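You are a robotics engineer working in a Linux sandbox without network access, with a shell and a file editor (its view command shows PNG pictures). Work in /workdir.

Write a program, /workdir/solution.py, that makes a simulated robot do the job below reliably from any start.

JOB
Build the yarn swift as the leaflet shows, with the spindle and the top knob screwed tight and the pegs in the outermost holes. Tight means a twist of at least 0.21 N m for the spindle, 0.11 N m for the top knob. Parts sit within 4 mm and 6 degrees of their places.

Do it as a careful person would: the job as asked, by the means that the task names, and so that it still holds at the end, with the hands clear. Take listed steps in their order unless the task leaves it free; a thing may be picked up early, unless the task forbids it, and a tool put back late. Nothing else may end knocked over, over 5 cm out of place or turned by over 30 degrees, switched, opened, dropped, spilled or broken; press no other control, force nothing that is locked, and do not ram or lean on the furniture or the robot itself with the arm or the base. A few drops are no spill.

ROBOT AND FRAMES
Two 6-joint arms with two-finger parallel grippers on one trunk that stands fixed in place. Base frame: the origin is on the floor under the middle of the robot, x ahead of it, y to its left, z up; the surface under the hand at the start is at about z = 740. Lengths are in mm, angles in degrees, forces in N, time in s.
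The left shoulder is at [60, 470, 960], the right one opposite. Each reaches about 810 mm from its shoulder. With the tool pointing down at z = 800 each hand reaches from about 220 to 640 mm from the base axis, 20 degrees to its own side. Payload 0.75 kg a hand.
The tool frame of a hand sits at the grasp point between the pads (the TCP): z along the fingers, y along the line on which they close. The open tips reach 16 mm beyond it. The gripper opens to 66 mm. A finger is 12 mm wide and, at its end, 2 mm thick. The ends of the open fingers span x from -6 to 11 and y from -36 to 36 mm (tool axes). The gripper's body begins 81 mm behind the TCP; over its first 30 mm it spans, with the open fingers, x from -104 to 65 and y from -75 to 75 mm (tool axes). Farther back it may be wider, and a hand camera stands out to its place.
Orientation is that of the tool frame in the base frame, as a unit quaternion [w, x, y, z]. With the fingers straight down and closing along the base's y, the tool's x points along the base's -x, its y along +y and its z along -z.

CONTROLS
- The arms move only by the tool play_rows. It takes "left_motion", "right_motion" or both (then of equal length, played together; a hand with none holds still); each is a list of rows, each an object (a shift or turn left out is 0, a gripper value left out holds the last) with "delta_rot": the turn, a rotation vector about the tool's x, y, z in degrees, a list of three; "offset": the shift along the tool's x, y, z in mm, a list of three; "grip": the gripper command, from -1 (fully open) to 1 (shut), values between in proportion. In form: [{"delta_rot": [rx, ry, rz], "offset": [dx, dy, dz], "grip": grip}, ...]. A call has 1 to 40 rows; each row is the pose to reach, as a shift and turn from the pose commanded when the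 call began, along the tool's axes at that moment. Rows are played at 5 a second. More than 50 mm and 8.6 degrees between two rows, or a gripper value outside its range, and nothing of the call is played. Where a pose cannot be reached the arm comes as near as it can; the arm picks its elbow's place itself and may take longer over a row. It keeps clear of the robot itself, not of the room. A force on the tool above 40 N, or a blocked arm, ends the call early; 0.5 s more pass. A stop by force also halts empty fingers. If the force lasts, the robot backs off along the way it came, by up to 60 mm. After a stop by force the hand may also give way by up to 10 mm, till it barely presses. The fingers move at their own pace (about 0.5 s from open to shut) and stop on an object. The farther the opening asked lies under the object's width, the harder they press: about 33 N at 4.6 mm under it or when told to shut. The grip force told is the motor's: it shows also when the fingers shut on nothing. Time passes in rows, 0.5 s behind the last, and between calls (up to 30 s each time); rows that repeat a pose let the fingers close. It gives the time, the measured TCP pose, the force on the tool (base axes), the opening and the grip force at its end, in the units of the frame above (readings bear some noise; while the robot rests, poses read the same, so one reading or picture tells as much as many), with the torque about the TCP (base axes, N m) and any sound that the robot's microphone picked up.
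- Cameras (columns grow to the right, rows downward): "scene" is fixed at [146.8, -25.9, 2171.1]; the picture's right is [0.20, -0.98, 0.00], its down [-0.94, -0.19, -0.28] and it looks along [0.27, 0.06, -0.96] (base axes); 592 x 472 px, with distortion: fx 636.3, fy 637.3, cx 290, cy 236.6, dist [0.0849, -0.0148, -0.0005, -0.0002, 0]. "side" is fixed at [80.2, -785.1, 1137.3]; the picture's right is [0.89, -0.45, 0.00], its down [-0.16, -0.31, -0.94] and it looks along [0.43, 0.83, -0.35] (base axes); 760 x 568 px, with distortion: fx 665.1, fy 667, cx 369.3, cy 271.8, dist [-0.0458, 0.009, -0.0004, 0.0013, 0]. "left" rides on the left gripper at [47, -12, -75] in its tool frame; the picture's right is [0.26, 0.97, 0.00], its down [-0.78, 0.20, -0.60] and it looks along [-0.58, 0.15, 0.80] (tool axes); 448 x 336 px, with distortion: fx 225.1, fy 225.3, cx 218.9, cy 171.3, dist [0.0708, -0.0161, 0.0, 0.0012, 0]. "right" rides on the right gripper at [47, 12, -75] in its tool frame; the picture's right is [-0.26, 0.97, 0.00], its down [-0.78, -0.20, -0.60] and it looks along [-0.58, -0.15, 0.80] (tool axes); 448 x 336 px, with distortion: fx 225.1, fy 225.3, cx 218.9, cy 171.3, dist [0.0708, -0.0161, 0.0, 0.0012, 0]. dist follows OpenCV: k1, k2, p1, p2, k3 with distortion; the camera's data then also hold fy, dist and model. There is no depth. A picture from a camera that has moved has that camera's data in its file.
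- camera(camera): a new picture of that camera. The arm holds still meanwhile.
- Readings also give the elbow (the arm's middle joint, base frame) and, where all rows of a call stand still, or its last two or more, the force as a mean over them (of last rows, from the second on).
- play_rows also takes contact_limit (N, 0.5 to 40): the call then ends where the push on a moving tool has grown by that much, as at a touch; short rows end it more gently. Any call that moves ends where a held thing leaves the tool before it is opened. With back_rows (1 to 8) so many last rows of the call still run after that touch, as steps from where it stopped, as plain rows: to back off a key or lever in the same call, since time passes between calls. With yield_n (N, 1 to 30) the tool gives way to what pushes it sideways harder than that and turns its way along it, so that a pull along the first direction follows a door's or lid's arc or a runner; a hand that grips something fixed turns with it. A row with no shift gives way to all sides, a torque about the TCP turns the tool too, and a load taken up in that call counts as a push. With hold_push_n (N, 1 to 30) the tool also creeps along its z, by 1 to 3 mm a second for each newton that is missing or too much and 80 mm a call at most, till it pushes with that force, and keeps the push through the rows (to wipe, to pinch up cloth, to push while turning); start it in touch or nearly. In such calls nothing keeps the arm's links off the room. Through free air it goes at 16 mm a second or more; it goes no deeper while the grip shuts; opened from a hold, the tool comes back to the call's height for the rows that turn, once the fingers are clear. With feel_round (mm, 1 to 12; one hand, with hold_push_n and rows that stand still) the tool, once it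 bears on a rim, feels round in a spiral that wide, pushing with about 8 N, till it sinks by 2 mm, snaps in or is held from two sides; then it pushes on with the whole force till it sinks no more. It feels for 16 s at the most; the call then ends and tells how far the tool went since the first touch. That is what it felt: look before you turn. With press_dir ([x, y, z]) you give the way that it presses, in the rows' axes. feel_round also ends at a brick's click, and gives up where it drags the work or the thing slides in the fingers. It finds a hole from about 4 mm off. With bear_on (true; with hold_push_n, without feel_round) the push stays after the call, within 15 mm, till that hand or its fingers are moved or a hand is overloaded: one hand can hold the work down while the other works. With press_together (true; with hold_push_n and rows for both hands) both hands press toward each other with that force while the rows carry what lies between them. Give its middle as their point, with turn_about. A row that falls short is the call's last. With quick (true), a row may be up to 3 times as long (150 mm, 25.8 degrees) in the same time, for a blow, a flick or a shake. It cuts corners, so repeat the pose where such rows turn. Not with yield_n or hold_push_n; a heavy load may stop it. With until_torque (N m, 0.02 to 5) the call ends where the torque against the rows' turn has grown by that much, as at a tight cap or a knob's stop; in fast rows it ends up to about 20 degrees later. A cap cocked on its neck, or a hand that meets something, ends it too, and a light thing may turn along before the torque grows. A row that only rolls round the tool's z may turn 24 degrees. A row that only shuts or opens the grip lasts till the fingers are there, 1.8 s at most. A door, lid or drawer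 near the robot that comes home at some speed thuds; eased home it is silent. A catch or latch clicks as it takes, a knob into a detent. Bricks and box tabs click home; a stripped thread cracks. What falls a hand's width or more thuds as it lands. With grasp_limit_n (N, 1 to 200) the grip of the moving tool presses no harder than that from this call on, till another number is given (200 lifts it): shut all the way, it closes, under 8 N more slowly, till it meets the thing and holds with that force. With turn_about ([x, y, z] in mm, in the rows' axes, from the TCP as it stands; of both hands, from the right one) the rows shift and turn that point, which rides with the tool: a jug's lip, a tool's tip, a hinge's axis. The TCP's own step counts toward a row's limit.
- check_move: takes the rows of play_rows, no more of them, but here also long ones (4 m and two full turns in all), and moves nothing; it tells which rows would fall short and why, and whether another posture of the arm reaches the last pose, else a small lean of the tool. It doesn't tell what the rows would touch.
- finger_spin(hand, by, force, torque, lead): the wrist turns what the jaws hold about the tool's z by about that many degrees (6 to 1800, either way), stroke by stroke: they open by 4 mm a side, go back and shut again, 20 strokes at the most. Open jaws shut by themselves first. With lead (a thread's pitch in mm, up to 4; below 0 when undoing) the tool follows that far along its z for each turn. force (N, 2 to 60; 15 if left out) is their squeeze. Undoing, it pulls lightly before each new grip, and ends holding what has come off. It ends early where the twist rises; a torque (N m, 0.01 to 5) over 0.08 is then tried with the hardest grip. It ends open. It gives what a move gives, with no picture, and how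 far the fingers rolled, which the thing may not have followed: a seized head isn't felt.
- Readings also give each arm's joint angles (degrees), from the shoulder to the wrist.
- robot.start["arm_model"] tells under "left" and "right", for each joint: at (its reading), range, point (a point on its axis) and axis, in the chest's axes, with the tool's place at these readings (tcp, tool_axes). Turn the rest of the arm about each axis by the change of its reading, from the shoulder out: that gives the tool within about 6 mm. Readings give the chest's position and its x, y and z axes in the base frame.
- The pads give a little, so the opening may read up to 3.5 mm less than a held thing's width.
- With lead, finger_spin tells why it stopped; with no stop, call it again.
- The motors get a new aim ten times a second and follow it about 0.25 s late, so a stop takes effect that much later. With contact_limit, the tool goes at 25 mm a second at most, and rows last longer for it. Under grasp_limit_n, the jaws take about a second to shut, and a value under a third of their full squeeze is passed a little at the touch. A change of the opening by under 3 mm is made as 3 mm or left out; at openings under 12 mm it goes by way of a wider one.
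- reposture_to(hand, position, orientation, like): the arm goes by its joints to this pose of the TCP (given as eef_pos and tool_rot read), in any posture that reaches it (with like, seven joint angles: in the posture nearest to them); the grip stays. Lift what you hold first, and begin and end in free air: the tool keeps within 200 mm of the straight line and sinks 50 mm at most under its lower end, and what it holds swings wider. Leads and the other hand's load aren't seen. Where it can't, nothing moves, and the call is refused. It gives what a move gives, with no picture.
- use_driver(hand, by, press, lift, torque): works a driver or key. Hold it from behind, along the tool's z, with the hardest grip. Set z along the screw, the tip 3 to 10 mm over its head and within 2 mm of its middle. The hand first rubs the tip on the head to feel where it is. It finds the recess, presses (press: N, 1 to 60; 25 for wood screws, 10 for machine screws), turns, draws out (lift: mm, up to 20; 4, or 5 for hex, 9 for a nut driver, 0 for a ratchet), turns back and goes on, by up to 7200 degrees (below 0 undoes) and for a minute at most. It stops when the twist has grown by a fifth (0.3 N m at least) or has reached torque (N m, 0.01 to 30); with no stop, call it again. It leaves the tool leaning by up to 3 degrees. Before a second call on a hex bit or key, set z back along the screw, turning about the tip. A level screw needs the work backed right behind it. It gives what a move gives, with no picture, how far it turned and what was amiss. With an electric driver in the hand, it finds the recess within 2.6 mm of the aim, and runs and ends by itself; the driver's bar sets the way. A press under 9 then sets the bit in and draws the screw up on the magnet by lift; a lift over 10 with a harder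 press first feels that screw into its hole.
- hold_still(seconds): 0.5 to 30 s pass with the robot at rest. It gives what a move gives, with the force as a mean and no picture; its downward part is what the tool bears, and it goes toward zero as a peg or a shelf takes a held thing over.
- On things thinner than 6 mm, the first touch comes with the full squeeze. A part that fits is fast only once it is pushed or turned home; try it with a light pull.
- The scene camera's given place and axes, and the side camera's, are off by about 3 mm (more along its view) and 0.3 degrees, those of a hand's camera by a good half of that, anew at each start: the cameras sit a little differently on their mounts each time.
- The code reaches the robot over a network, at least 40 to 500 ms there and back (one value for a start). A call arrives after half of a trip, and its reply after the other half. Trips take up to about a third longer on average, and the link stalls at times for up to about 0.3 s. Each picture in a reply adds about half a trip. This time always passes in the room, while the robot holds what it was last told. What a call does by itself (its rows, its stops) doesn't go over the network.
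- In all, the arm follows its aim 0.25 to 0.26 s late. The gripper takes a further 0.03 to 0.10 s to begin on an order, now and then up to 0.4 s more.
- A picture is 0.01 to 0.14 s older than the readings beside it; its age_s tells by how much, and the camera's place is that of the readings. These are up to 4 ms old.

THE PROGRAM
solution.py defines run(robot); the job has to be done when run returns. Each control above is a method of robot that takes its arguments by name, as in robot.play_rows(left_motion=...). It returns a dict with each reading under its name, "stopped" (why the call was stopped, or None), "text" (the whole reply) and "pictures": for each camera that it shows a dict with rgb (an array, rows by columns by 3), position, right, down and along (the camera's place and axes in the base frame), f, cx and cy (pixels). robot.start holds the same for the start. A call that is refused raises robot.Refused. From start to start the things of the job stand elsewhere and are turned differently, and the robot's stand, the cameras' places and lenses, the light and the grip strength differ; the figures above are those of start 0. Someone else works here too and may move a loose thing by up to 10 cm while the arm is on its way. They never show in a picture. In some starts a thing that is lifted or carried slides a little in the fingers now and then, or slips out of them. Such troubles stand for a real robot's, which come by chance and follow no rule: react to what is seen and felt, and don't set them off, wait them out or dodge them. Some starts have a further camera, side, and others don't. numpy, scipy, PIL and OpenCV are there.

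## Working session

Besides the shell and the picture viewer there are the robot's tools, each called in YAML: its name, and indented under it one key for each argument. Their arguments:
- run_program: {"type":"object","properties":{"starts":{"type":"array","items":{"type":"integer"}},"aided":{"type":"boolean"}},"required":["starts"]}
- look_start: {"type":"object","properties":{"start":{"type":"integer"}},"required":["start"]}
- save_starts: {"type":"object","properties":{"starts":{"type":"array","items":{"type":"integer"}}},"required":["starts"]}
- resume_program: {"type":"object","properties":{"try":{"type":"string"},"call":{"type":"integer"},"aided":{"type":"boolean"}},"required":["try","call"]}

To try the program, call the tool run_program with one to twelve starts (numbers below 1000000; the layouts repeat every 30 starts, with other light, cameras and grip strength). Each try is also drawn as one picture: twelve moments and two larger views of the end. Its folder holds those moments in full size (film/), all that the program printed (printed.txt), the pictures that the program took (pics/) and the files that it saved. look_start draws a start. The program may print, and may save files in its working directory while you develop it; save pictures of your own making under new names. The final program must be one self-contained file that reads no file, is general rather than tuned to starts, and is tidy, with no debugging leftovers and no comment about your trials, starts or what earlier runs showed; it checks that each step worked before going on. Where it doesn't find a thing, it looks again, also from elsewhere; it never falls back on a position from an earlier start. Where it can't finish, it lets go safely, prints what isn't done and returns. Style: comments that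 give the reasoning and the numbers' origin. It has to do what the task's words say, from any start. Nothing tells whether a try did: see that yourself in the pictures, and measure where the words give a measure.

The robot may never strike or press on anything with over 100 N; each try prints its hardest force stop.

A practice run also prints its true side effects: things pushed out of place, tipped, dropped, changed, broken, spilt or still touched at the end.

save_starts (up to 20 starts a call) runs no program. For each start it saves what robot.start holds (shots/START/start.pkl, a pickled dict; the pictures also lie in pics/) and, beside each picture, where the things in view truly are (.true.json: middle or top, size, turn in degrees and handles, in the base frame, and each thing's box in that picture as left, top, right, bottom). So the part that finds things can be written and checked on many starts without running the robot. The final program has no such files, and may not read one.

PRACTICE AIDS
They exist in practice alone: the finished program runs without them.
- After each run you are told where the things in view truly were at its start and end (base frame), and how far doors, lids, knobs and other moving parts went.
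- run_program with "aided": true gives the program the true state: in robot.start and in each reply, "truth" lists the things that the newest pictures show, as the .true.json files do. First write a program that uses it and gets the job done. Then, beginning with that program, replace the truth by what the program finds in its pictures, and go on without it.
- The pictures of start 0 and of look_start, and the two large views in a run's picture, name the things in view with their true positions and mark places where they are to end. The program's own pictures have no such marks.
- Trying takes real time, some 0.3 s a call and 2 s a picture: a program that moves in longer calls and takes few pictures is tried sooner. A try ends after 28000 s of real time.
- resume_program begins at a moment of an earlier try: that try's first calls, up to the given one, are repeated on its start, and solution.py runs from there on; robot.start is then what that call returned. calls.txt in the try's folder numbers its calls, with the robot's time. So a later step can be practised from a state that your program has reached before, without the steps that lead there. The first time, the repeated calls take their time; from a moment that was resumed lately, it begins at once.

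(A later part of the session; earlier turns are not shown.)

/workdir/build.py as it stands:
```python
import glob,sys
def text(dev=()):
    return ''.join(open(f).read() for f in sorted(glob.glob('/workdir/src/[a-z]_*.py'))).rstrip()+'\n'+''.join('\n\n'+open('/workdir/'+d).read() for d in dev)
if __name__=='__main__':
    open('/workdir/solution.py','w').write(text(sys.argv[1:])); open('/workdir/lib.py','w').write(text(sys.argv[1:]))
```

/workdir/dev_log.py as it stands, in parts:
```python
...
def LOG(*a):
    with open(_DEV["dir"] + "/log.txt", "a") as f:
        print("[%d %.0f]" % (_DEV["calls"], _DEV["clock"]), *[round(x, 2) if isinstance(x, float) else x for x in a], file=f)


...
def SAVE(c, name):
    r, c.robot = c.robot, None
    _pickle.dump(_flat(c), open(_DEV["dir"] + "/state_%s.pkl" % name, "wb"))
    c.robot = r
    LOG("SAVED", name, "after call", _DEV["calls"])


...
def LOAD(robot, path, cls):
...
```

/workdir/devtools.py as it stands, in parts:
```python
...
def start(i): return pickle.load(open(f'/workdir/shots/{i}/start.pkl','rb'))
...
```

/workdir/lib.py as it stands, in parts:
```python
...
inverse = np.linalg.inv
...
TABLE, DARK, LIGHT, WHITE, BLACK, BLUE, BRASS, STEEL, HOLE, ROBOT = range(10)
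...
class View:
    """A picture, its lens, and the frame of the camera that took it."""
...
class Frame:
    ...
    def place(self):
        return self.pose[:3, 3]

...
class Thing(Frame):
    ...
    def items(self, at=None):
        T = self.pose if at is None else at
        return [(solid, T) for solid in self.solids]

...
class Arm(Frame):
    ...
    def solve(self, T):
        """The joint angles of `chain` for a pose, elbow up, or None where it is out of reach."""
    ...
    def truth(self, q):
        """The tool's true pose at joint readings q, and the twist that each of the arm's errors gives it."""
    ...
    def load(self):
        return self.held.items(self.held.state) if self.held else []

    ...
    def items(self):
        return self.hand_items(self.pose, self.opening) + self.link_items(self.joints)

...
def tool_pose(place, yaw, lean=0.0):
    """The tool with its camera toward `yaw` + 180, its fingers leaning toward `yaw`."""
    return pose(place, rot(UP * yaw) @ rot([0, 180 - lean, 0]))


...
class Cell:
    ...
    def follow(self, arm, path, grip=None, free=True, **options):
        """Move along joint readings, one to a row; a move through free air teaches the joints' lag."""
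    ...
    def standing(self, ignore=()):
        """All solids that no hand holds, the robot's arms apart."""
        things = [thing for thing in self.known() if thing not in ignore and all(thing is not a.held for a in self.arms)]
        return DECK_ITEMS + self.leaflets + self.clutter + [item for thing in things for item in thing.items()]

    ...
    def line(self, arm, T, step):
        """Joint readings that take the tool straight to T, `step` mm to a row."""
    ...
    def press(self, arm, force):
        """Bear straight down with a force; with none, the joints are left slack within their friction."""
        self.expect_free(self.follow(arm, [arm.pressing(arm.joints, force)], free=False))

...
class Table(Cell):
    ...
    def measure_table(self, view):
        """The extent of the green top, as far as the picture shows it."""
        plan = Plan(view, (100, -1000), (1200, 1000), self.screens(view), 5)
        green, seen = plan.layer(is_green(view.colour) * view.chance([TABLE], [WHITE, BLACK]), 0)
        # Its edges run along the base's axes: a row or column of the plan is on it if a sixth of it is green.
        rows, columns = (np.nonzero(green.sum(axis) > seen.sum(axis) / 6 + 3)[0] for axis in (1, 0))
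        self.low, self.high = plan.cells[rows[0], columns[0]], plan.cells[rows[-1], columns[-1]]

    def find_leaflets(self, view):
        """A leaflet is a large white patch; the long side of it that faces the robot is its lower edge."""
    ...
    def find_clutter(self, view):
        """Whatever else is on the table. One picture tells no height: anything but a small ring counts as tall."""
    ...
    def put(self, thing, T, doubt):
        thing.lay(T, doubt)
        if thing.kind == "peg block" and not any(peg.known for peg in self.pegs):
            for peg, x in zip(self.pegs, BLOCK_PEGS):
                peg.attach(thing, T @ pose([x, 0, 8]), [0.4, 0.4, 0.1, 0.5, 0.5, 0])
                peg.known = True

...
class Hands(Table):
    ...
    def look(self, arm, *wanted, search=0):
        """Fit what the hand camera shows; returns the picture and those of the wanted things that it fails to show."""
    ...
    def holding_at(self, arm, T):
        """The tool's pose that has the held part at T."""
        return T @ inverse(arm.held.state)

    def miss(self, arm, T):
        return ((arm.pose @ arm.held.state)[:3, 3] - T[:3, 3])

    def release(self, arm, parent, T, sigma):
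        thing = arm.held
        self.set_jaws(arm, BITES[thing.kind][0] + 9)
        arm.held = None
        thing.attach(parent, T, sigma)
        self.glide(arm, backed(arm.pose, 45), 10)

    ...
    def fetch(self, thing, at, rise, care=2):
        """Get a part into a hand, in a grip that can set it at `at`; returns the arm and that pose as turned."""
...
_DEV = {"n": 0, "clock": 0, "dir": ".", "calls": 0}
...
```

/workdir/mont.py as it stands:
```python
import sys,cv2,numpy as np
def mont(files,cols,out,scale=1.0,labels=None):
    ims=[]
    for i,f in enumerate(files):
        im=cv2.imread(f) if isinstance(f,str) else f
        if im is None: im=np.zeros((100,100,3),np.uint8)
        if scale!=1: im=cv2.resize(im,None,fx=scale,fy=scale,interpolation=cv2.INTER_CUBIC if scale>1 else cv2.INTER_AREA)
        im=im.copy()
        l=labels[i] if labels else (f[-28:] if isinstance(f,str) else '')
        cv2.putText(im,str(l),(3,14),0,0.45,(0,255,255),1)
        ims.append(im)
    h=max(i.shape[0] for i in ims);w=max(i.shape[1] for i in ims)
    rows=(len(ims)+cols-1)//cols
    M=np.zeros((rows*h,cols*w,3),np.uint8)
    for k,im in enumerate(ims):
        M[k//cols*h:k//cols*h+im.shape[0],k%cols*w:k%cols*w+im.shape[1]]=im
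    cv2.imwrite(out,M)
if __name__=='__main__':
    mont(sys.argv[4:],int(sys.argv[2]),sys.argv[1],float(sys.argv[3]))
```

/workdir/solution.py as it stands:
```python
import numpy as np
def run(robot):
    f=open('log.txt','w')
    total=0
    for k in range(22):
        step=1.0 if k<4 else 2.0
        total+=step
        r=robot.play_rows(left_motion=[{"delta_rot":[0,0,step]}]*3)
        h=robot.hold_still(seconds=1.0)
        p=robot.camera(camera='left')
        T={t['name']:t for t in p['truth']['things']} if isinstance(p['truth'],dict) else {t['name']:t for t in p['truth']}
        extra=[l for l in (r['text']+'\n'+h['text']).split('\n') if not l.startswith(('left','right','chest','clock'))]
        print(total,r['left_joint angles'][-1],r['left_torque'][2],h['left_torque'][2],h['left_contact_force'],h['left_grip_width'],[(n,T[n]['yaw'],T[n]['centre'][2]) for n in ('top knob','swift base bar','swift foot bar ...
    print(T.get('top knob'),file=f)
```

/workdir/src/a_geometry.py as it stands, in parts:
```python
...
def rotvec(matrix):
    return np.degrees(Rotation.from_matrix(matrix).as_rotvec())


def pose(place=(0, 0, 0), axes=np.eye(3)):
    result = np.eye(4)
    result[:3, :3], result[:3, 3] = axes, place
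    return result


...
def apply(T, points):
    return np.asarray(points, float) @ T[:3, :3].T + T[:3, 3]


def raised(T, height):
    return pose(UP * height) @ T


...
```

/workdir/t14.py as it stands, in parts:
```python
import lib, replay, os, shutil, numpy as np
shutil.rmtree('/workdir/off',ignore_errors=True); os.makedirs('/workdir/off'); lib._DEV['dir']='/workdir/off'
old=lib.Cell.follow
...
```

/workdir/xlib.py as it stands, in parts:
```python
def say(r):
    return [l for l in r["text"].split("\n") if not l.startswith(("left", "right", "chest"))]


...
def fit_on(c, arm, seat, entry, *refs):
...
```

```bash
cd /workdir && cat runs/024_start6/log.txt | cut -c1-330
```

```text
1.0 -65.6 0.19 0.11 [-3.2, 0.7, 6.5] 27.7 [('top knob', 128.0, 853.0), ('swift base bar', -84.0, 752.0), ('swift foot bar', -174.0, 752.0)] []
2.0 -66.4 0.2 0.11 [-3.7, 1.3, 6.6] 27.7 [('top knob', 127.0, 853.0), ('swift base bar', -84.0, 752.0), ('swift foot bar', -174.0, 752.0)] []
3.0 -67.3 0.25 0.1 [-2.8, 1.6, 6.2] 27.7 [('top knob', 126.0, 853.0), ('swift base bar', -84.0, 752.0), ('swift foot bar', -174.0, 752.0)] []
4.0 -67.9 0.25 0.18 [1.2, -1.2, 9.1] 27.7 [('top knob', 125.0, 853.0), ('swift base bar', -84.0, 752.0), ('swift foot bar', -174.0, 752.0)] []
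6.0 -70.4 0.2 0.1 [-1.8, 0.5, 7.4] 27.7 [('top knob', 123.0, 853.0), ('swift base bar', -84.0, 752.0), ('swift foot bar', -174.0, 752.0)] []
8.0 -71.8 0.25 0.14 [0.7, 0.0, 8.6] 27.7 [('top knob', 122.0, 853.0), ('swift base bar', -84.0, 752.0), ('swift foot bar', -174.0, 752.0)] []
10.0 -74.0 0.24 0.2 [-5.6, 3.7, 6.3] 27.7 [('top knob', 119.0, 853.0), ('swift base bar', -84.0, 752.0), ('swift foot bar', -174.0, 752.0)] []
12.0 -76.1 0.31 0.19 [3.5, -2.7, 10.8] 27.7 [('top knob', 117.0, 853.0), ('swift base bar', -84.0, 752.0), ('swift foot bar', -174.0, 752.0)] []
14.0 -78.1 0.39 0.3 [-5.5, 2.9, 7.4] 27.7 [('top knob', 115.0, 853.0), ('swift base bar', -84.0, 752.0), ('swift foot bar', -174.0, 752.0)] []
16.0 -79.4 0.53 0.35 [0.9, -1.8, 9.5] 27.7 [('top knob', 114.0, 853.0), ('swift base bar', -85.0, 752.0), ('swift foot bar', -174.0, 752.0)] []
18.0 -81.8 0.59 0.39 [-5.9, 3.0, 6.3] 27.7 [('top knob', 112.0, 853.0), ('swift base bar', -85.0, 752.0), ('swift foot bar', -174.0, 752.0)] []
20.0 -83.3 0.62 0.45 [-0.3, -1.0, 9.0] 27.7 [('top knob', 110.0, 853.0), ('swift base bar', -85.0, 752.0), ('swift foot bar', -175.0, 752.0)] []
22.0 -85.4 0.66 0.47 [3.0, -2.1, 10.5] 27.7 [('top knob', 109.0, 853.0), ('swift base bar', -86.0, 752.0), ('swift foot bar', -175.0, 752.0)] []
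24.0 -87.5 0.64 0.4 [-3.8, 1.2, 7.0] 27.9 [('top knob', 107.0, 853.0), ('swift base bar', -87.0, 752.0), ('swift foot bar', -176.0, 752.0)] []
26.0 -89.5 0.65 0.46 [0.3, -0.5, 10.1] 27.9 [('top knob', 106.0, 853.0), ('swift base bar', -88.0, 752.0), ('swift foot bar', -177.0, 752.0)] []
28.0 -91.4 0.51 0.38 [4.1, -4.1, 8.9] 27.9 [('top knob', 104.0, 853.0), ('swift base bar', -89.0, 752.0), ('swift foot bar', -178.0, 752.0)] []
30.0 -93.7 0.52 0.38 [-3.7, 1.6, 7.4] 27.9 [('top knob', 102.0, 853.0), ('swift base bar', -91.0, 752.0), ('swift foot bar', 180.0, 752.0)] []
32.0 -95.4 0.69 0.51 [4.2, -2.9, 8.4] 27.9 [('top knob', 100.0, 853.0), ('swift base bar', -92.0, 752.0), ('swift foot bar', 179.0, 752.0)] []
34.0 -97.7 0.56 0.44 [-3.8, 1.1, 6.2] 27.9 [('top knob', 98.0, 853.0), ('swift base bar', -93.0, 752.0), ('swift foot bar', 177.0, 752.0)] []
36.0 -99.6 0.66 0.49 [2.9, -2.9, 9.4] 27.9 [('top knob', 96.0, 853.0), ('swift base bar', -95.0, 752.0), ('swift foot bar', 176.0, 752.0)] []
38.0 -101.9 0.53 0.4 [-3.1, 1.6, 7.7] 27.9 [('top knob', 94.0, 853.0), ('swift base bar', -96.0, 752.0), ('swift foot bar', 174.0, 752.0)] []
40.0 -103.2 0.75 0.56 [2.6, -4.5, 9.9] 27.9 [('top knob', 93.0, 853.0), ('swift base bar', -97.0, 752.0), ('swift foot bar', 173.0, 752.0)] []
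{'name': 'top knob', 'centre': [486.0, 179.0, 853.0], 'size': [30.0, 30.0, 24.0], 'yaw': 93.0, 'tilt': 0, 'foot_top_z': [841.0, 865.0]}
```

```bash
cd /workdir && cat > x8.py <<'E'
def run(robot):
    c = LOAD(robot, "/workdir/runs/023_start6/state_turned.pkl", Fitter)
    base, foot, spindle, dark, light, knob = (c.part[k] for k in ("base bar", "foot bar", "spindle", "dark arm", "light arm", "knob"))
    peg = min(c.pegs, key=lambda p: -p.place[1])
    x = min((181, -181), key=lambda x: apply(light.pose, [x, 0, 0])[1])
    arm, goal = c.fetch(peg, light.pose @ pose([x, 0, 2]), 45)
    SAVE(c, "pegheld")
    rel = inverse(light.pose) @ goal
    seat = lambda: light.pose @ rel
    fit_on(c, arm, seat, 16)
    for h in (6, 3, 0, -3, -6, -9, -12):
        r = c.follow(arm, c.line(arm, c.holding_at(arm, raised(seat(), h)), 2) , free=h > 0)
        LOG("down", h, c.miss(arm, seat()), r["right_contact_force"], say(r))
    c.look(arm, peg)
    c.press(arm, 0)
    c.release(arm, light, seat(), [.4, .4, 3, 2, 2, 0])
    c.look(arm, peg)
    LOG(peg.state[:3, 3], rotvec(peg.state[:3, :3]))
    SAVE(c, "peg1")
E
python3 build.py xlib.py x8.py dev_log.py
```

```text
(no output)
```

resume_program:
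  try: "023_start6"
  call: 506

```text
start 6: the program ran to its end; ended at 1058 s after 30 calls; force stops 0; side effects: none; picture: runs/025_start6/film.png
truly, at the start (base frame, mm): swift base bar middle [568.0, 96.0, 752.0], turned -96.0 degrees; swift foot bar middle [383.0, 363.0, 752.0], turned -84.0 degrees; spacer middle [229.0, 379.0, 750.0], turned 30.0 degrees; thick washer middle [496.0, -75.0, 744.0], turned 164.0 degrees; swift arm middle [265.0, -143.0, 749.0], turned 95.0 degrees; swift arm middle [297.0, 312.0, 749.0], turned -92.0 degrees; thick washer middle [406.0, 92.0, 744.0], turned 77.0 degrees; yarn peg middle [411.0, -124.0, 807.0], turned -102.0 degrees; yarn peg middle [401.0, -171.0, 807.0], turned -102.0 degrees; yarn peg middle [392.0, -217.0, 807.0], turned -102.0 degrees; yarn peg middle [382.0, -264.0, 807.0], turned -102.0 degrees; spindle middle [564.0, 322.0, 755.0], turned -69.0 degrees; top knob middle [468.0, 377.0, 752.0], turned 153.0 degrees; peg block middle [396.0, -194.0, 755.0], turned -102.0 degrees; spindle block middle [468.0, 490.0, 754.0], turned -90.0 degrees; leaflet middle [759.0, 101.0, 873.0], turned -80.0 degrees
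truly, at the end (base frame, mm): swift base bar middle [484.0, 178.0, 752.0], turned -85.0 degrees; swift foot bar middle [484.0, 178.0, 752.0], turned -174.0 degrees; thick washer middle [484.0, 179.0, 836.0], turned -81.0 degrees; swift arm middle [484.0, 179.0, 823.0], turned 174.0 degrees; swift arm middle [484.0, 179.0, 823.0], turned 84.0 degrees; yarn peg middle [464.0, -1.0, 875.0], turned -98.0 degrees; yarn peg middle [401.0, -171.0, 807.0], turned -102.0 degrees; yarn peg middle [391.0, -218.0, 807.0], turned -102.0 degrees; yarn peg middle [382.0, -265.0, 807.0], turned -102.0 degrees; spindle middle [484.0, 178.0, 798.0], turned 1.0 degrees; top knob middle [484.0, 178.0, 853.0], turned 113.0 degrees; peg block middle [396.0, -194.0, 755.0], turned -102.0 degrees; leaflet middle [759.0, 101.0, 873.0], turned -80.0 degrees; spindle block middle [468.0, 490.0, 754.0], turned -90.0 degrees; steel rod middle [536.0, -428.0, 836.0], turned -90.0 degrees
```

```bash
cd /workdir && cat runs/025_start6/log.txt | cut -c1-230; python3 mont.py v/a.png 3 0.7 runs/025_start6/fit*.jpg
```

```text
[506 0] fetch peg 1.2 ('right', 24.036959438455597) None
[509 1021] look right [('peg', 54, 54)]
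[509 1021] sight peg [-0.    0.04  0.01]
[511 1023] look right [('peg', 69, 69)]
[511 1023] sight peg [-0.02  0.    0.01]
[514 1027] clasp peg 17.3
[516 1029] look right [('peg', 64, 66)]
[516 1029] in hand [-0.3   0.63  0.07] [-0.47 -0.25  0.25]
[516 1029] SAVED pegheld after call 516
[518 1034] look right [('peg', 53, 60)]
[520 1036] look right [('peg', 47, 54)]
[521 1038] hover 7 [ 0.54  1.25 10.26] [ 0.22 -0.1   0.08]
[522 1040] hover 4 [0.74 1.45 7.65] [ 0.37 -0.15  0.1 ]
[523 1042] hover 2 [-1.02 -0.06  0.79] [-0.04  0.18  0.05]
[524 1043] entry [-0.97 -0.13 -7.11]
[525 1044] down 6 [-0.42  0.49  5.98] [9.8, 10.1, 1.1] ['clock: 1044.5']
[526 1046] down 3 [0.39 0.21 4.46] [8.7, 10.2, 1.8] ['clock: 1045.8']
[527 1047] down 0 [-0.45 -2.05 -2.98] [-4.9, -5.9, 0.1] ['clock: 1047.3']
[528 1048] down -3 [-0.13 -0.96 -2.81] [5.4, 6.7, 0.4] ['clock: 1048.3']
[529 1050] down -6 [ 1.46 -0.47 -5.94] [2.4, -0.3, 4.5] ['clock: 1049.6']
[530 1051] down -9 [ 2.25 -1.39 -7.84] [2.1, 0.4, 4.6] ['clock: 1050.9']
[531 1052] down -12 [  3.3   -2.39 -10.13] [2.9, 0.8, 5.7] ['clock: 1052.4']
[532 1052] look right [('peg', 37, 46)]
[536 1057] look right [('peg', 21, 47)]
[536 1057] [-179.67    3.93    5.48] [  4.41  -0.28 -29.91]
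[536 1057] SAVED peg1 after call 536
[536 1057] cpu 1.68
```

View /workdir/v/a.png

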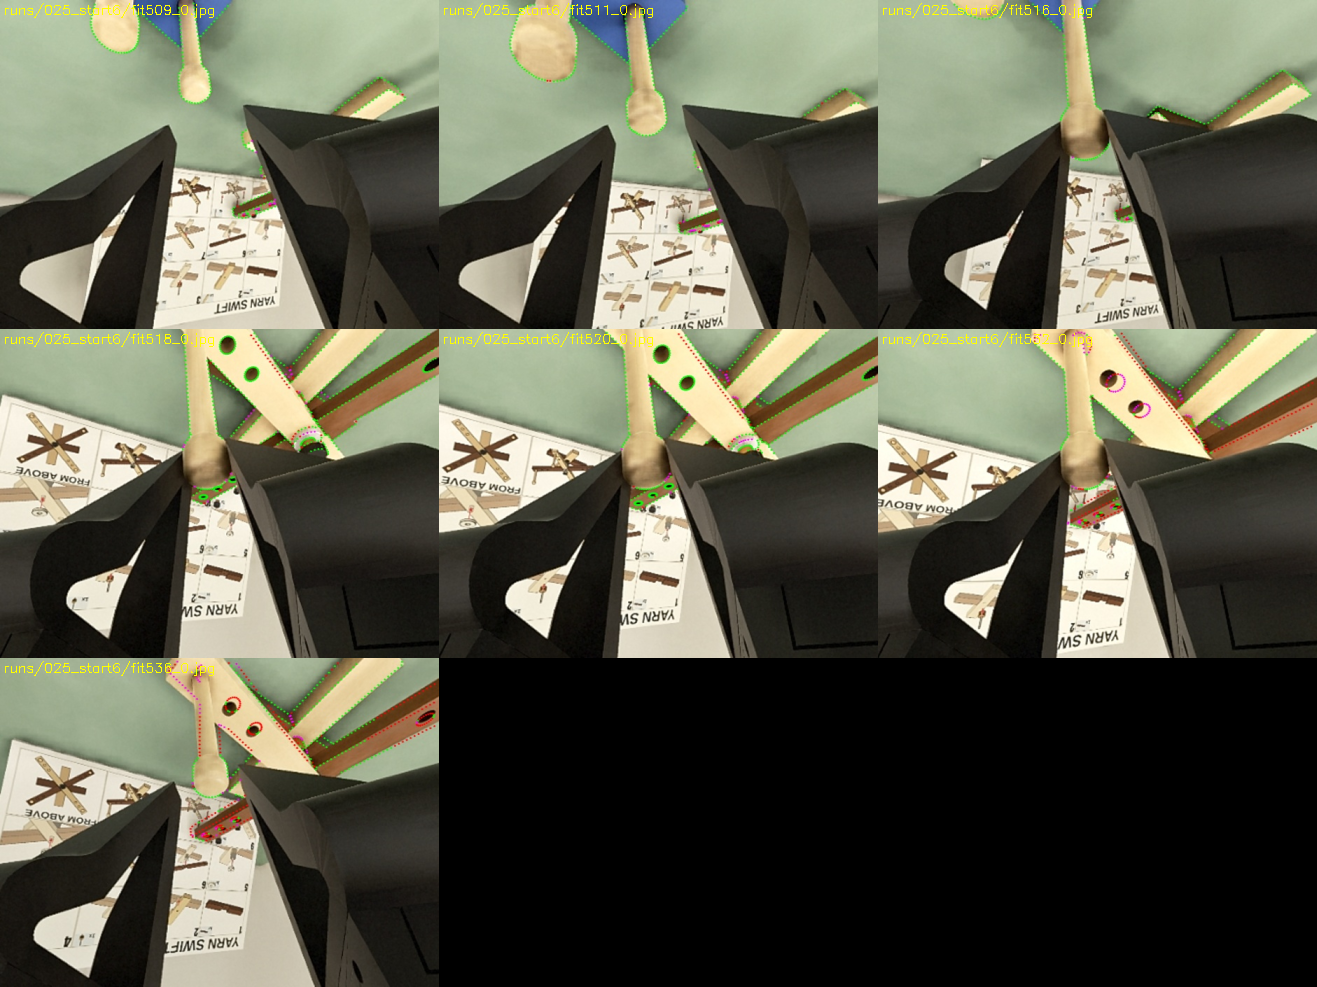

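```bash
cd /workdir && cat t11.py | head -60; cat t13.py | head -40; cat x5.py x4.py x3.py | head -120
```

```text
from devtools import *
import time
c=LOAD(None,"/workdir/runs/018_start6/state_light.pkl",Hands)
d=c.part['dark arm']; d.state=d.state@spin(44)
w=c.washers[0]; print(w.place)
s=Stance(c,w,w.pose)
for k in s.bounds:
    g=grips('washer')[k[1]]
    out=[]
    for T in s.copies:
        qs=[k[0].solve(a) for a in (T@g,raised(T@g,40),backed(T@g,60))]
        if all(q is not None for q in qs):
            sp=np.minimum(qs-JOINT_LOW,JOINT_HIGH-qs).min()-3
            if sp>0: out.append((round(heading(-(T@g)[:3,0])),round(sp),round(min(c.room(k[0],q-k[0].state[:6],44,[],s.obstacles,12,False) for q in qs))))
    print(k[0].side,round(lean(g)*np.sign(g[0,2])),s.hold(k)[0],out)
print([ (np.round(s.corners.min(0)),np.round(s.corners.max(0))) for s,T in c.clutter])
from devtools import *
from replay import records
for d in ['runs/008_start6','runs/007_start0','runs/007_start10','runs/007_start14','runs/007_start27']:
    R=records(d); b=Belief()
    for side in ('left','right'):
        a=Arm(b,R[0],side); cmd=read_pose(R[0],side); X=[];Y=[]
        for n,kw,r in R[1:]:
            if n=='play_rows' and side+'_motion' in kw:
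                row=kw[side+'_motion'][-1]
                cmd=cmd@pose(row.get('offset',[0,0,0]),rot(row.get('delta_rot',[0,0,0])))
                if r['stopped']: break
                a.read(r); qc=a.solve(cmd)
                T,P,A=a.chain(a.joints)
                F=np.array(r[side+'_contact_force']); M=np.array(r[side+'_torque'])
                tau=((np.cross((T[:3,3]-P)/1000,F)+M)*A).sum(1)
                X.append(qc-a.joints);Y.append(-tau)
        X=np.array(X);Y=np.array(Y)
        if len(X)>5:
            fit=[np.polyfit(X[:,i],Y[:,i],1) for i in range(6)]
            print(d[5:],side,len(X),'K',np.array([f[0] for f in fit]),'off',np.array([-f[1]/f[0] for f in fit]),'res',np.array([np.std(Y[:,i]-np.polyval(fit[i],X[:,i])) for i in range(6)]),'|tau|',np.abs(Y).mean(0))
def run(robot):
    c = LOAD(robot, "/workdir/runs/012_start6/state_over.pkl", Hands)
    base, foot, spindle = c.part["base bar"], c.part["foot bar"], c.part["spindle"]
    arm = c.left

    def see():
        base.doubt([3, 3, 0, 0, 0, 5]); spindle.doubt([0, 0, 1, .3, .3, 0])
        c.look(arm, spindle, foot, base, search=10)
        LOG("spindle", spindle.state[:3, 3], rotvec(spindle.state[:3, :3]), base.place, heading(base.pose[:, 0]), "in tool", (inverse(arm.pose) @ spindle.pose @ pose([0, 0, 30]))[:3, 3])

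    c.glide(arm, raised(arm.pose, 3))
    q = arm.joints + arm.lag[:, 0]
    command(c, arm, q)
    for a in (65, 155):
        wrist_to(c, arm, q, a)
        c.set_jaws(arm, 0)
        c.set_jaws(arm, 40)
        see()
    for i in range(7):
        c.set_jaws(arm, 0)
        q = arm.pressing(arm.joints, 8)
        q += arm.lag[:, 0] + arm.lag[:, 1] * np.sign(q - arm.joints) * (np.abs(q - arm.joints) > 0.05)
        command(c, arm, q)
        r = wrist_to(c, arm, q, -150, until_torque=0.12, step=15)
        see()
        if r["stopped"]:
            break
        q = arm.joints + arm.lag[:, 0]
        command(c, arm, q)
        c.set_jaws(arm, 40)
        wrist_to(c, arm, q, 155)
    SAVE(c, "snug")
    q = arm.pressing(arm.joints, 18)
    q += arm.lag[:, 0] + arm.lag[:, 1] * np.sign(q - arm.joints) * (np.abs(q - arm.joints) > 0.05)
    command(c, arm, q)
    a = arm.joints[5]
    for i in range(14):
        a -= 2
        r = wrist_to(c, arm, q, a)
        if abs(r["left_torque"][2]) > 0.5:
            break
    see()
    command(c, arm, arm.joints + arm.lag[:, 0])
    c.set_jaws(arm, 40)
    see()
    SAVE(c, "tight")
def say(r):
    return [l for l in r["text"].split("\n") if not l.startswith(("left", "right", "chest"))]


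def feel(c, arm, push=8, radius=4):
    r = c.play(arm, [arm.command] * 3, hold_push_n=push, feel_round=radius, press_dir=(arm.pose[:3, :3].T @ -UP).tolist())
    LOG("feel", r["stopped"], say(r))


def fit_on(c, arm, seat, entry, *refs):
    thing = arm.held
    c.travel(arm, c.holding_at(arm, raised(seat(), entry + 28)))
    thing.doubt([1, 0.2, 1, 0.3, 2, 0.3])
    c.look(arm, thing, *refs)
    c.glide(arm, c.holding_at(arm, raised(seat(), entry + 12)), 8)
    c.look(arm, thing, *refs)
    for h in (7, 4, 2):
        h = min(h, c.miss(arm, raised(seat(), entry))[2] - 1)
        c.glide(arm, c.holding_at(arm, raised(seat(), entry + h)), 2)
        m = c.miss(arm, raised(seat(), entry))
        LOG("hover", h, m, rotvec((arm.pose @ thing.state)[:3, :3] @ seat()[:3, :3].T))
    c.glide(arm, c.holding_at(arm, raised(seat(), entry - 6)), 2)
    m = c.miss(arm, raised(seat(), entry))
    LOG("entry", m)
    if m[2] > -3:
        feel(c, arm)
        LOG("felt", c.miss(arm, raised(seat(), entry)))


def run(robot):
    c = LOAD(robot, "/workdir/runs/009_start6/state_foot.pkl", Hands)
    for t in c.things:
        t.solids = SHAPES[t.kind]
    k, s = c.part["knob"], c.part["spacer"]
    a, b = k.pose, s.pose
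    k.lay(b, 3), s.lay(a, 3)
    base, foot, spindle = c.part["base bar"], c.part["foot bar"], c.part["spindle"]
    arm, goal = c.fetch(spindle, raised(base.pose, 12), 40)
    rel = inverse(base.pose) @ goal
    seat = lambda: base.pose @ rel
    SAVE(c, "held")
    fit_on(c, arm, seat, 12, base, foot)
    c.glide(arm, c.holding_at(arm, raised(seat(), -5)), 3)
    LOG("seat", c.miss(arm, seat()))
    base.doubt([1, 1, 0, 0, 0, 1])
    c.release(arm, base, seat(), [.5, .5, 3, 2, 2, 0])
    c.look(arm, spindle, foot, base)
    LOG("spindle", spindle.state[:3, 3], rotvec(spindle.state[:3, :3]))
    SAVE(c, "stood")
def feel(c, arm, push=8, radius=4):
    r = c.play(arm, [arm.command] * 3, hold_push_n=push, feel_round=radius, press_dir=(arm.pose[:3, :3].T @ -UP).tolist())
    LOG("feel", r["stopped"], [l for l in r["text"].split("\n") if not l.startswith(("left", "right", "chest"))])


def fit_on(c, arm, seat, entry, *refs):
    thing = arm.held
    c.travel(arm, c.holding_at(arm, raised(seat(), entry + 28)))
    thing.doubt([1, 0.2, 1, 0.3, 2, 0.3])
    c.look(arm, thing, *refs)
    c.glide(arm, c.holding_at(arm, raised(seat(), entry + 12)), 8)
    c.look(arm, thing, *refs)
    for h in (7, 4, 2):
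        h = min(h, c.miss(arm, raised(seat(), entry))[2] - 1)
        c.glide(arm, c.holding_at(arm, raised(seat(), entry + h)), 2)
        m = c.miss(arm, raised(seat(), entry))
        LOG("hover", h, m, rotvec((arm.pose @ thing.state)[:3, :3] @ seat()[:3, :3].T))
    c.glide(arm, c.holding_at(arm, raised(seat(), entry - 6)), 2)
    m = c.miss(arm, raised(seat(), entry))
    LOG("entry", m)
    if m[2] > -3:
        feel(c, arm)
        LOG("felt", c.miss(arm, raised(seat(), entry)))
```

```bash
cd /workdir && python3 build.py dev_log.py 2>&1; cat > t15.py <<'E'
"""Offline: survey from the start picture (arms not parked), keep the table, leaflets, clutter; parts from truth."""
from devtools import *
import lib, os
lib._DEV['dir']='/workdir/off'; os.makedirs('off',exist_ok=True)
class R:
    Refused=RuntimeError
    def __init__(s,i): s.start=start(i)
def cell(i,cls=Table):
    c=cls(R(i)); view=View(c.robot.start['pictures']['scene'],c.cameras['scene'])
    c.measure_table(view)
    for k,T in sorted(truth(i),key=lambda a:a[0]=='peg'):
        if k=='peg': continue
        t=next((t for t in c.things if t.kind==k and not t.known),None)
        if t: c.put(t,T,1)
    c.find_leaflets(view); c.find_clutter(view)
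    for a in c.arms:
        o=np.sign(a.shoulder[1]); a.joints=a.solve(tool_pose(a.shoulder+[210,o*170,110],o*39))
    return c,view
COL={TABLE:(150,150,150),DARK:(30,50,120),LIGHT:(130,200,230),WHITE:(255,255,255),BLACK:(0,0,0),BLUE:(200,80,30),BRASS:(0,160,200),STEEL:(200,200,200),HOLE:(0,0,0),ROBOT:(60,60,60)}
def px(p): return np.round(np.c_[(750-p[:,1])*.28,(1000-p[:,0])*.28]).astype(np.int32)
def draw(c,extra=(),label=''):
    im=np.full((260,420,3),90,np.uint8)
    cv2.fillConvexPoly(im,px(np.array([c.low,[c.low[0],c.high[1]],c.high,[c.high[0],c.low[1]]])),(110,150,110))
    for s,T in c.standing():
        cv2.fillConvexPoly(im,cv2.convexHull(px(apply(T,s.corners))),COL[s.material])
    for s,T in extra:
        cv2.polylines(im,[cv2.convexHull(px(apply(T,s.corners)))],True,(0,0,255),1)
    for a in c.arms: cv2.circle(im,tuple(px(a.shoulder[None])[0]),int(570*.28),(0,255,255),1)
    cv2.putText(im,label,(3,14),0,.5,(0,255,255),1)
    return im
def sheet(ims,path,cols=4):
    while len(ims)%cols: ims.append(ims[0]*0)
    cv2.imwrite(path,np.vstack([np.hstack(ims[i:i+cols]) for i in range(0,len(ims),cols)]))
if __name__=='__main__':
    ims=[]
    for i in range(30):
        c,v=cell(i); ims.append(draw(c,label=str(i)+' '+' '.join(t.kind for t in c.things if not t.known)))
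    sheet(ims[:16],'v/a.png'); sheet(ims[16:],'v/b.png')
E
time python3 t15.py
```

```text
Traceback (most recent call last):
  File "/workdir/t15.py", line 2, in <module>
    from devtools import *
  File "/workdir/devtools.py", line 1, in <module>
    from lib import *
  File "/workdir/lib.py", line 1597, in <module>
    _run = run
           ^^^
NameError: name 'run' is not defined

real	0m0.594s
user	0m0.536s
sys	0m0.093s
```

View /workdir/v/a.png

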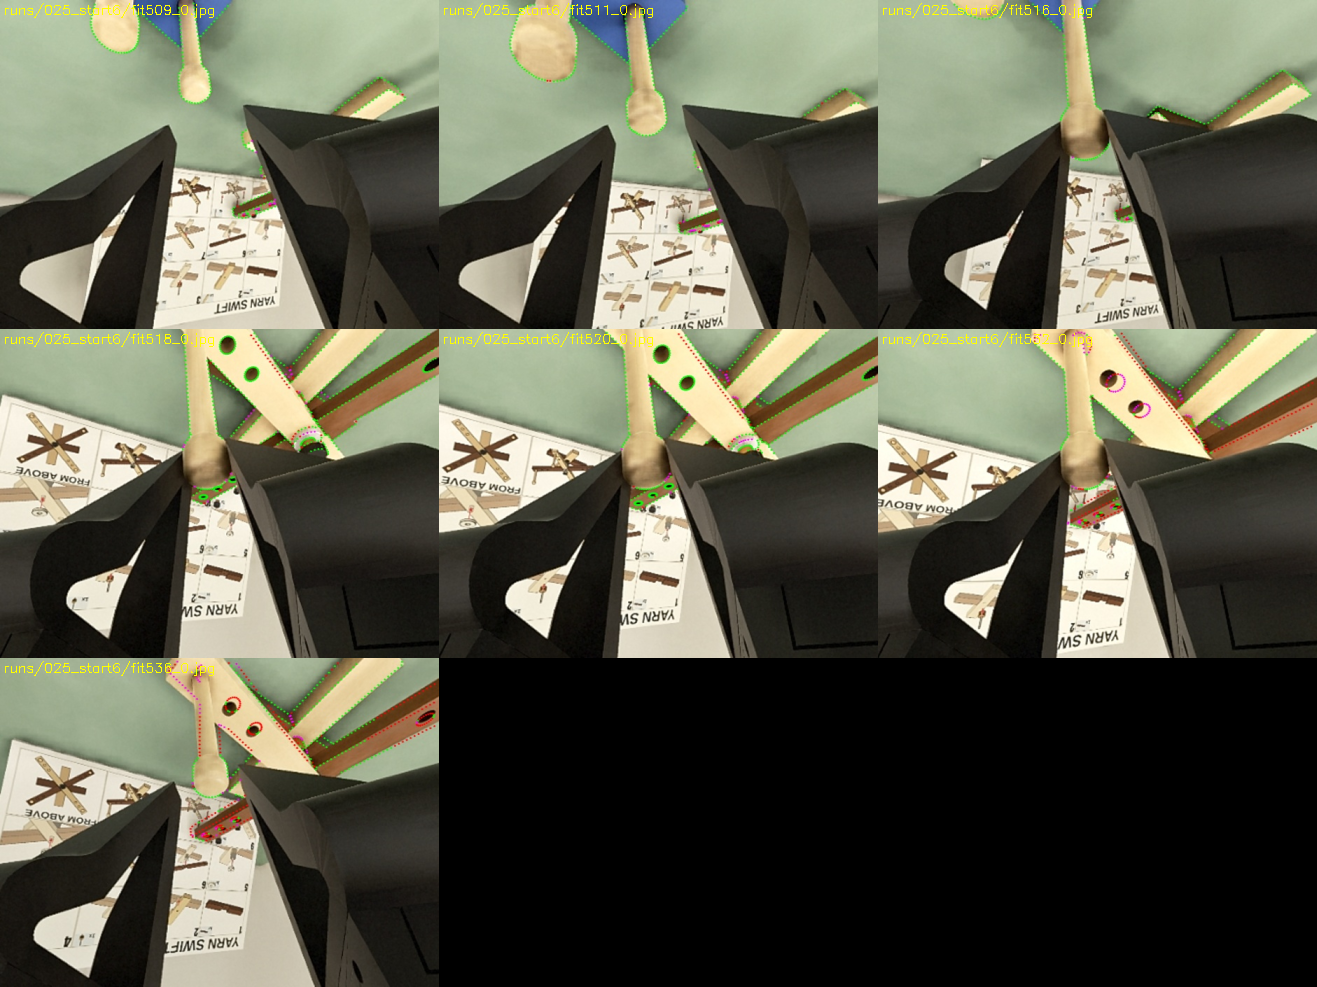

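View /workdir/v/b.png

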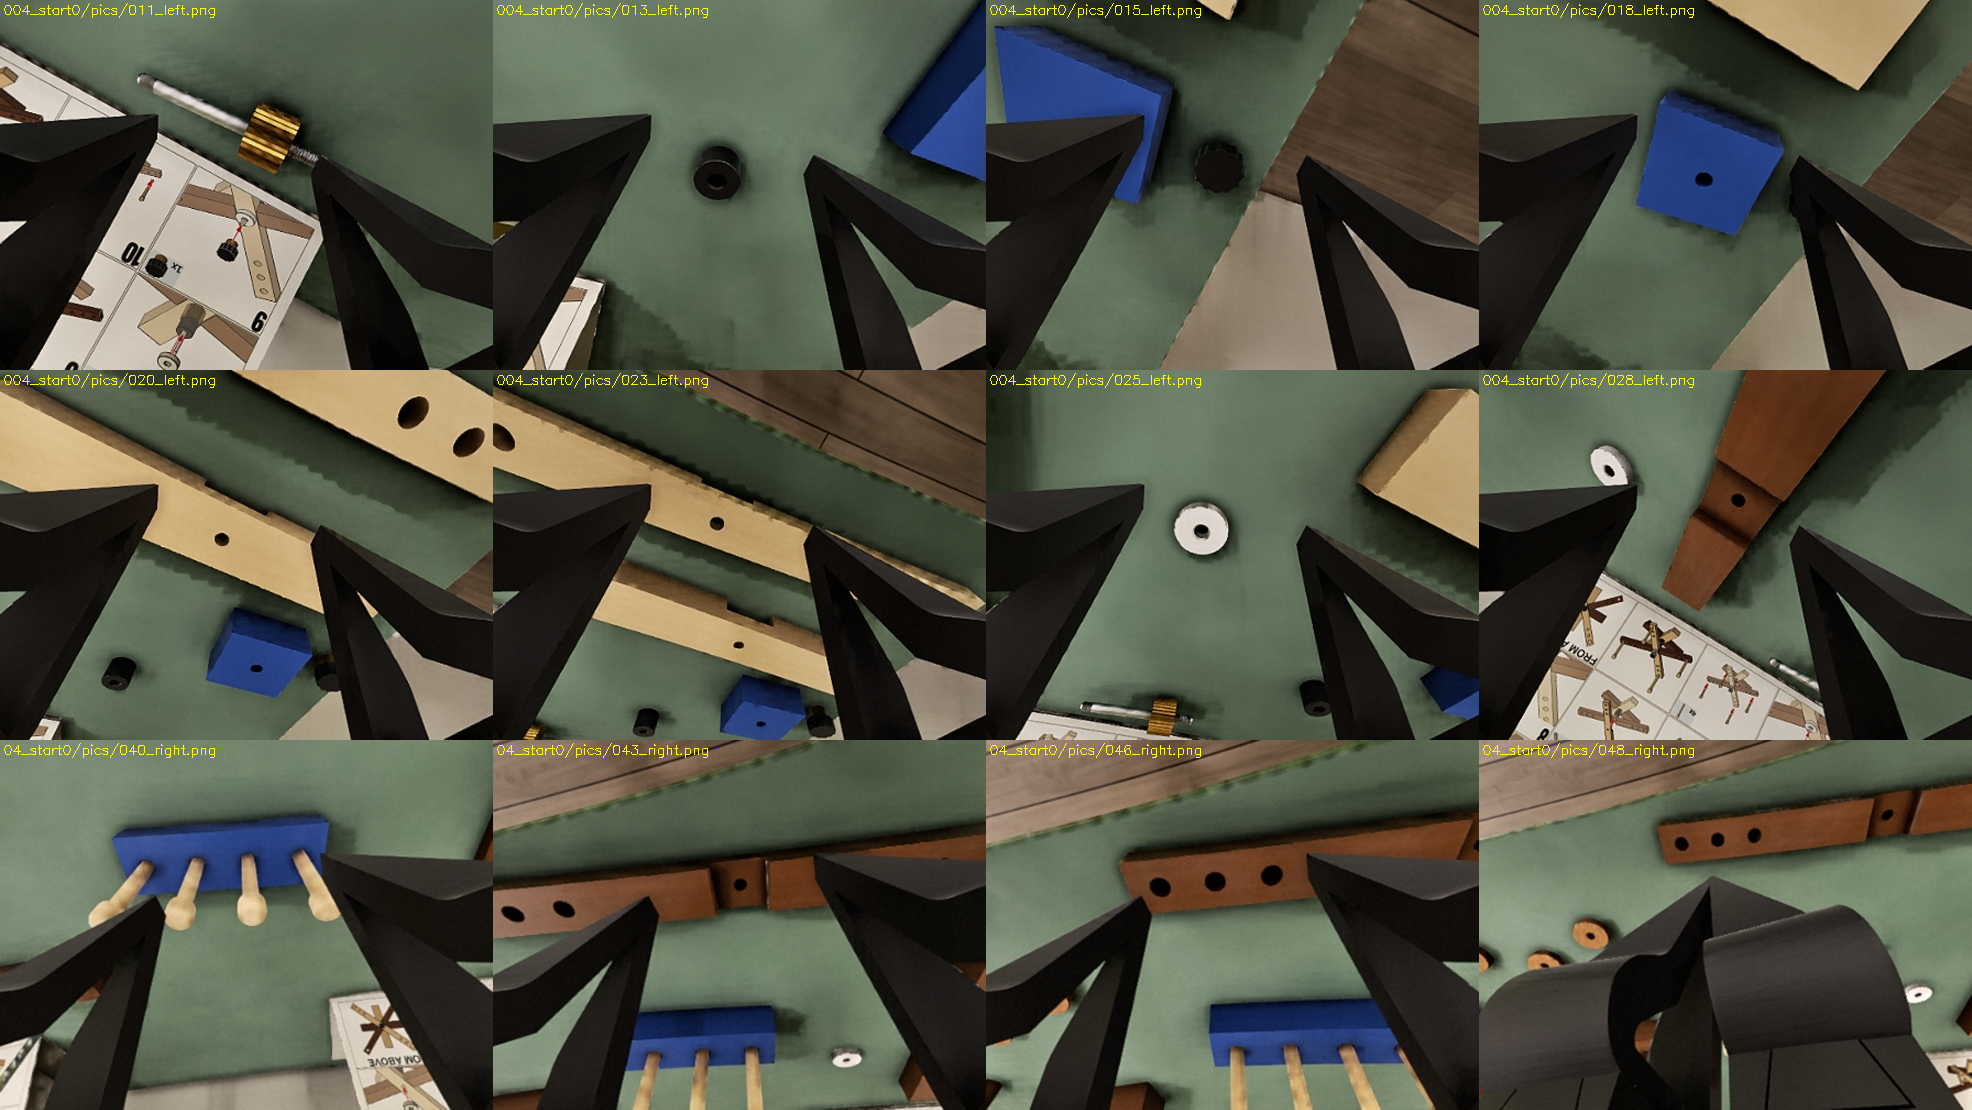

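```bash
cd /workdir && python3 build.py xlib.py x8.py dev_log.py && time python3 t15.py
```

```text
real	0m4.848s
user	0m4.516s
sys	0m0.323s
```

View /workdir/v/a.png

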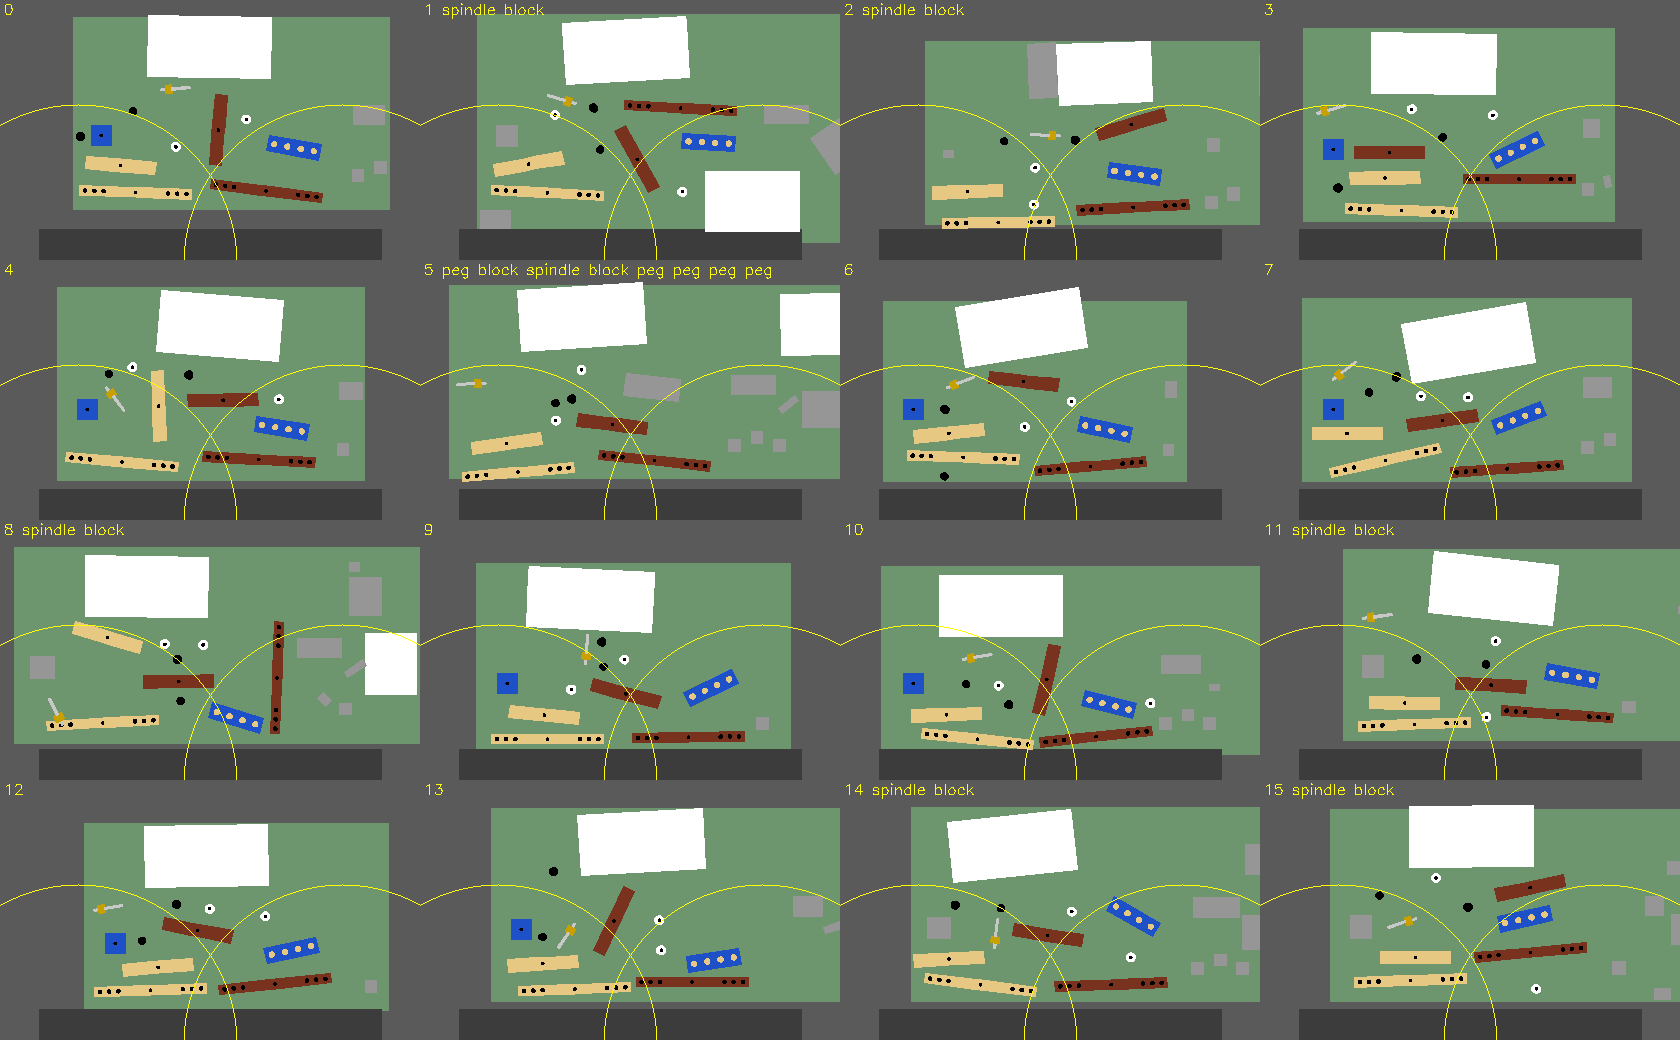

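```bash
cd /workdir && python3 - <<'E'
import json,glob,collections
C=collections.defaultdict(list)
for i in range(30):
    N={}
    for f in glob.glob(f'shots/{i}/pics/*.true.json'):
        for t in json.load(open(f))['things']: N[t['name']]=t
    for n,t in N.items(): C[n].append(i)
for n,v in C.items(): print(n,len(v),[i for i in range(30) if i not in v] if len(v)>15 else v)
E
python3 mont.py v/c.png 3 1 shots/2/pics/000_scene.png shots/5/pics/000_scene.png shots/1/pics/000_scene.png
```

```text
swift base bar 30 []
swift foot bar 30 []
spacer 30 []
thick washer 30 []
swift arm 30 []
yarn peg 30 []
spindle 30 []
top knob 30 []
spindle block 14 [0, 3, 4, 6, 7, 9, 10, 12, 13, 17, 21, 25, 26, 29]
peg block 28 [5, 22]
cork brake ring 10 [1, 5, 8, 15, 16, 18, 19, 20, 22, 28]
steel rod 11 [1, 2, 8, 11, 13, 15, 16, 18, 19, 20, 28]
yarn guide post 2 [5, 22]
lazy kate base 1 [5]
leaflet 5 [6, 9, 10, 17, 25]
```

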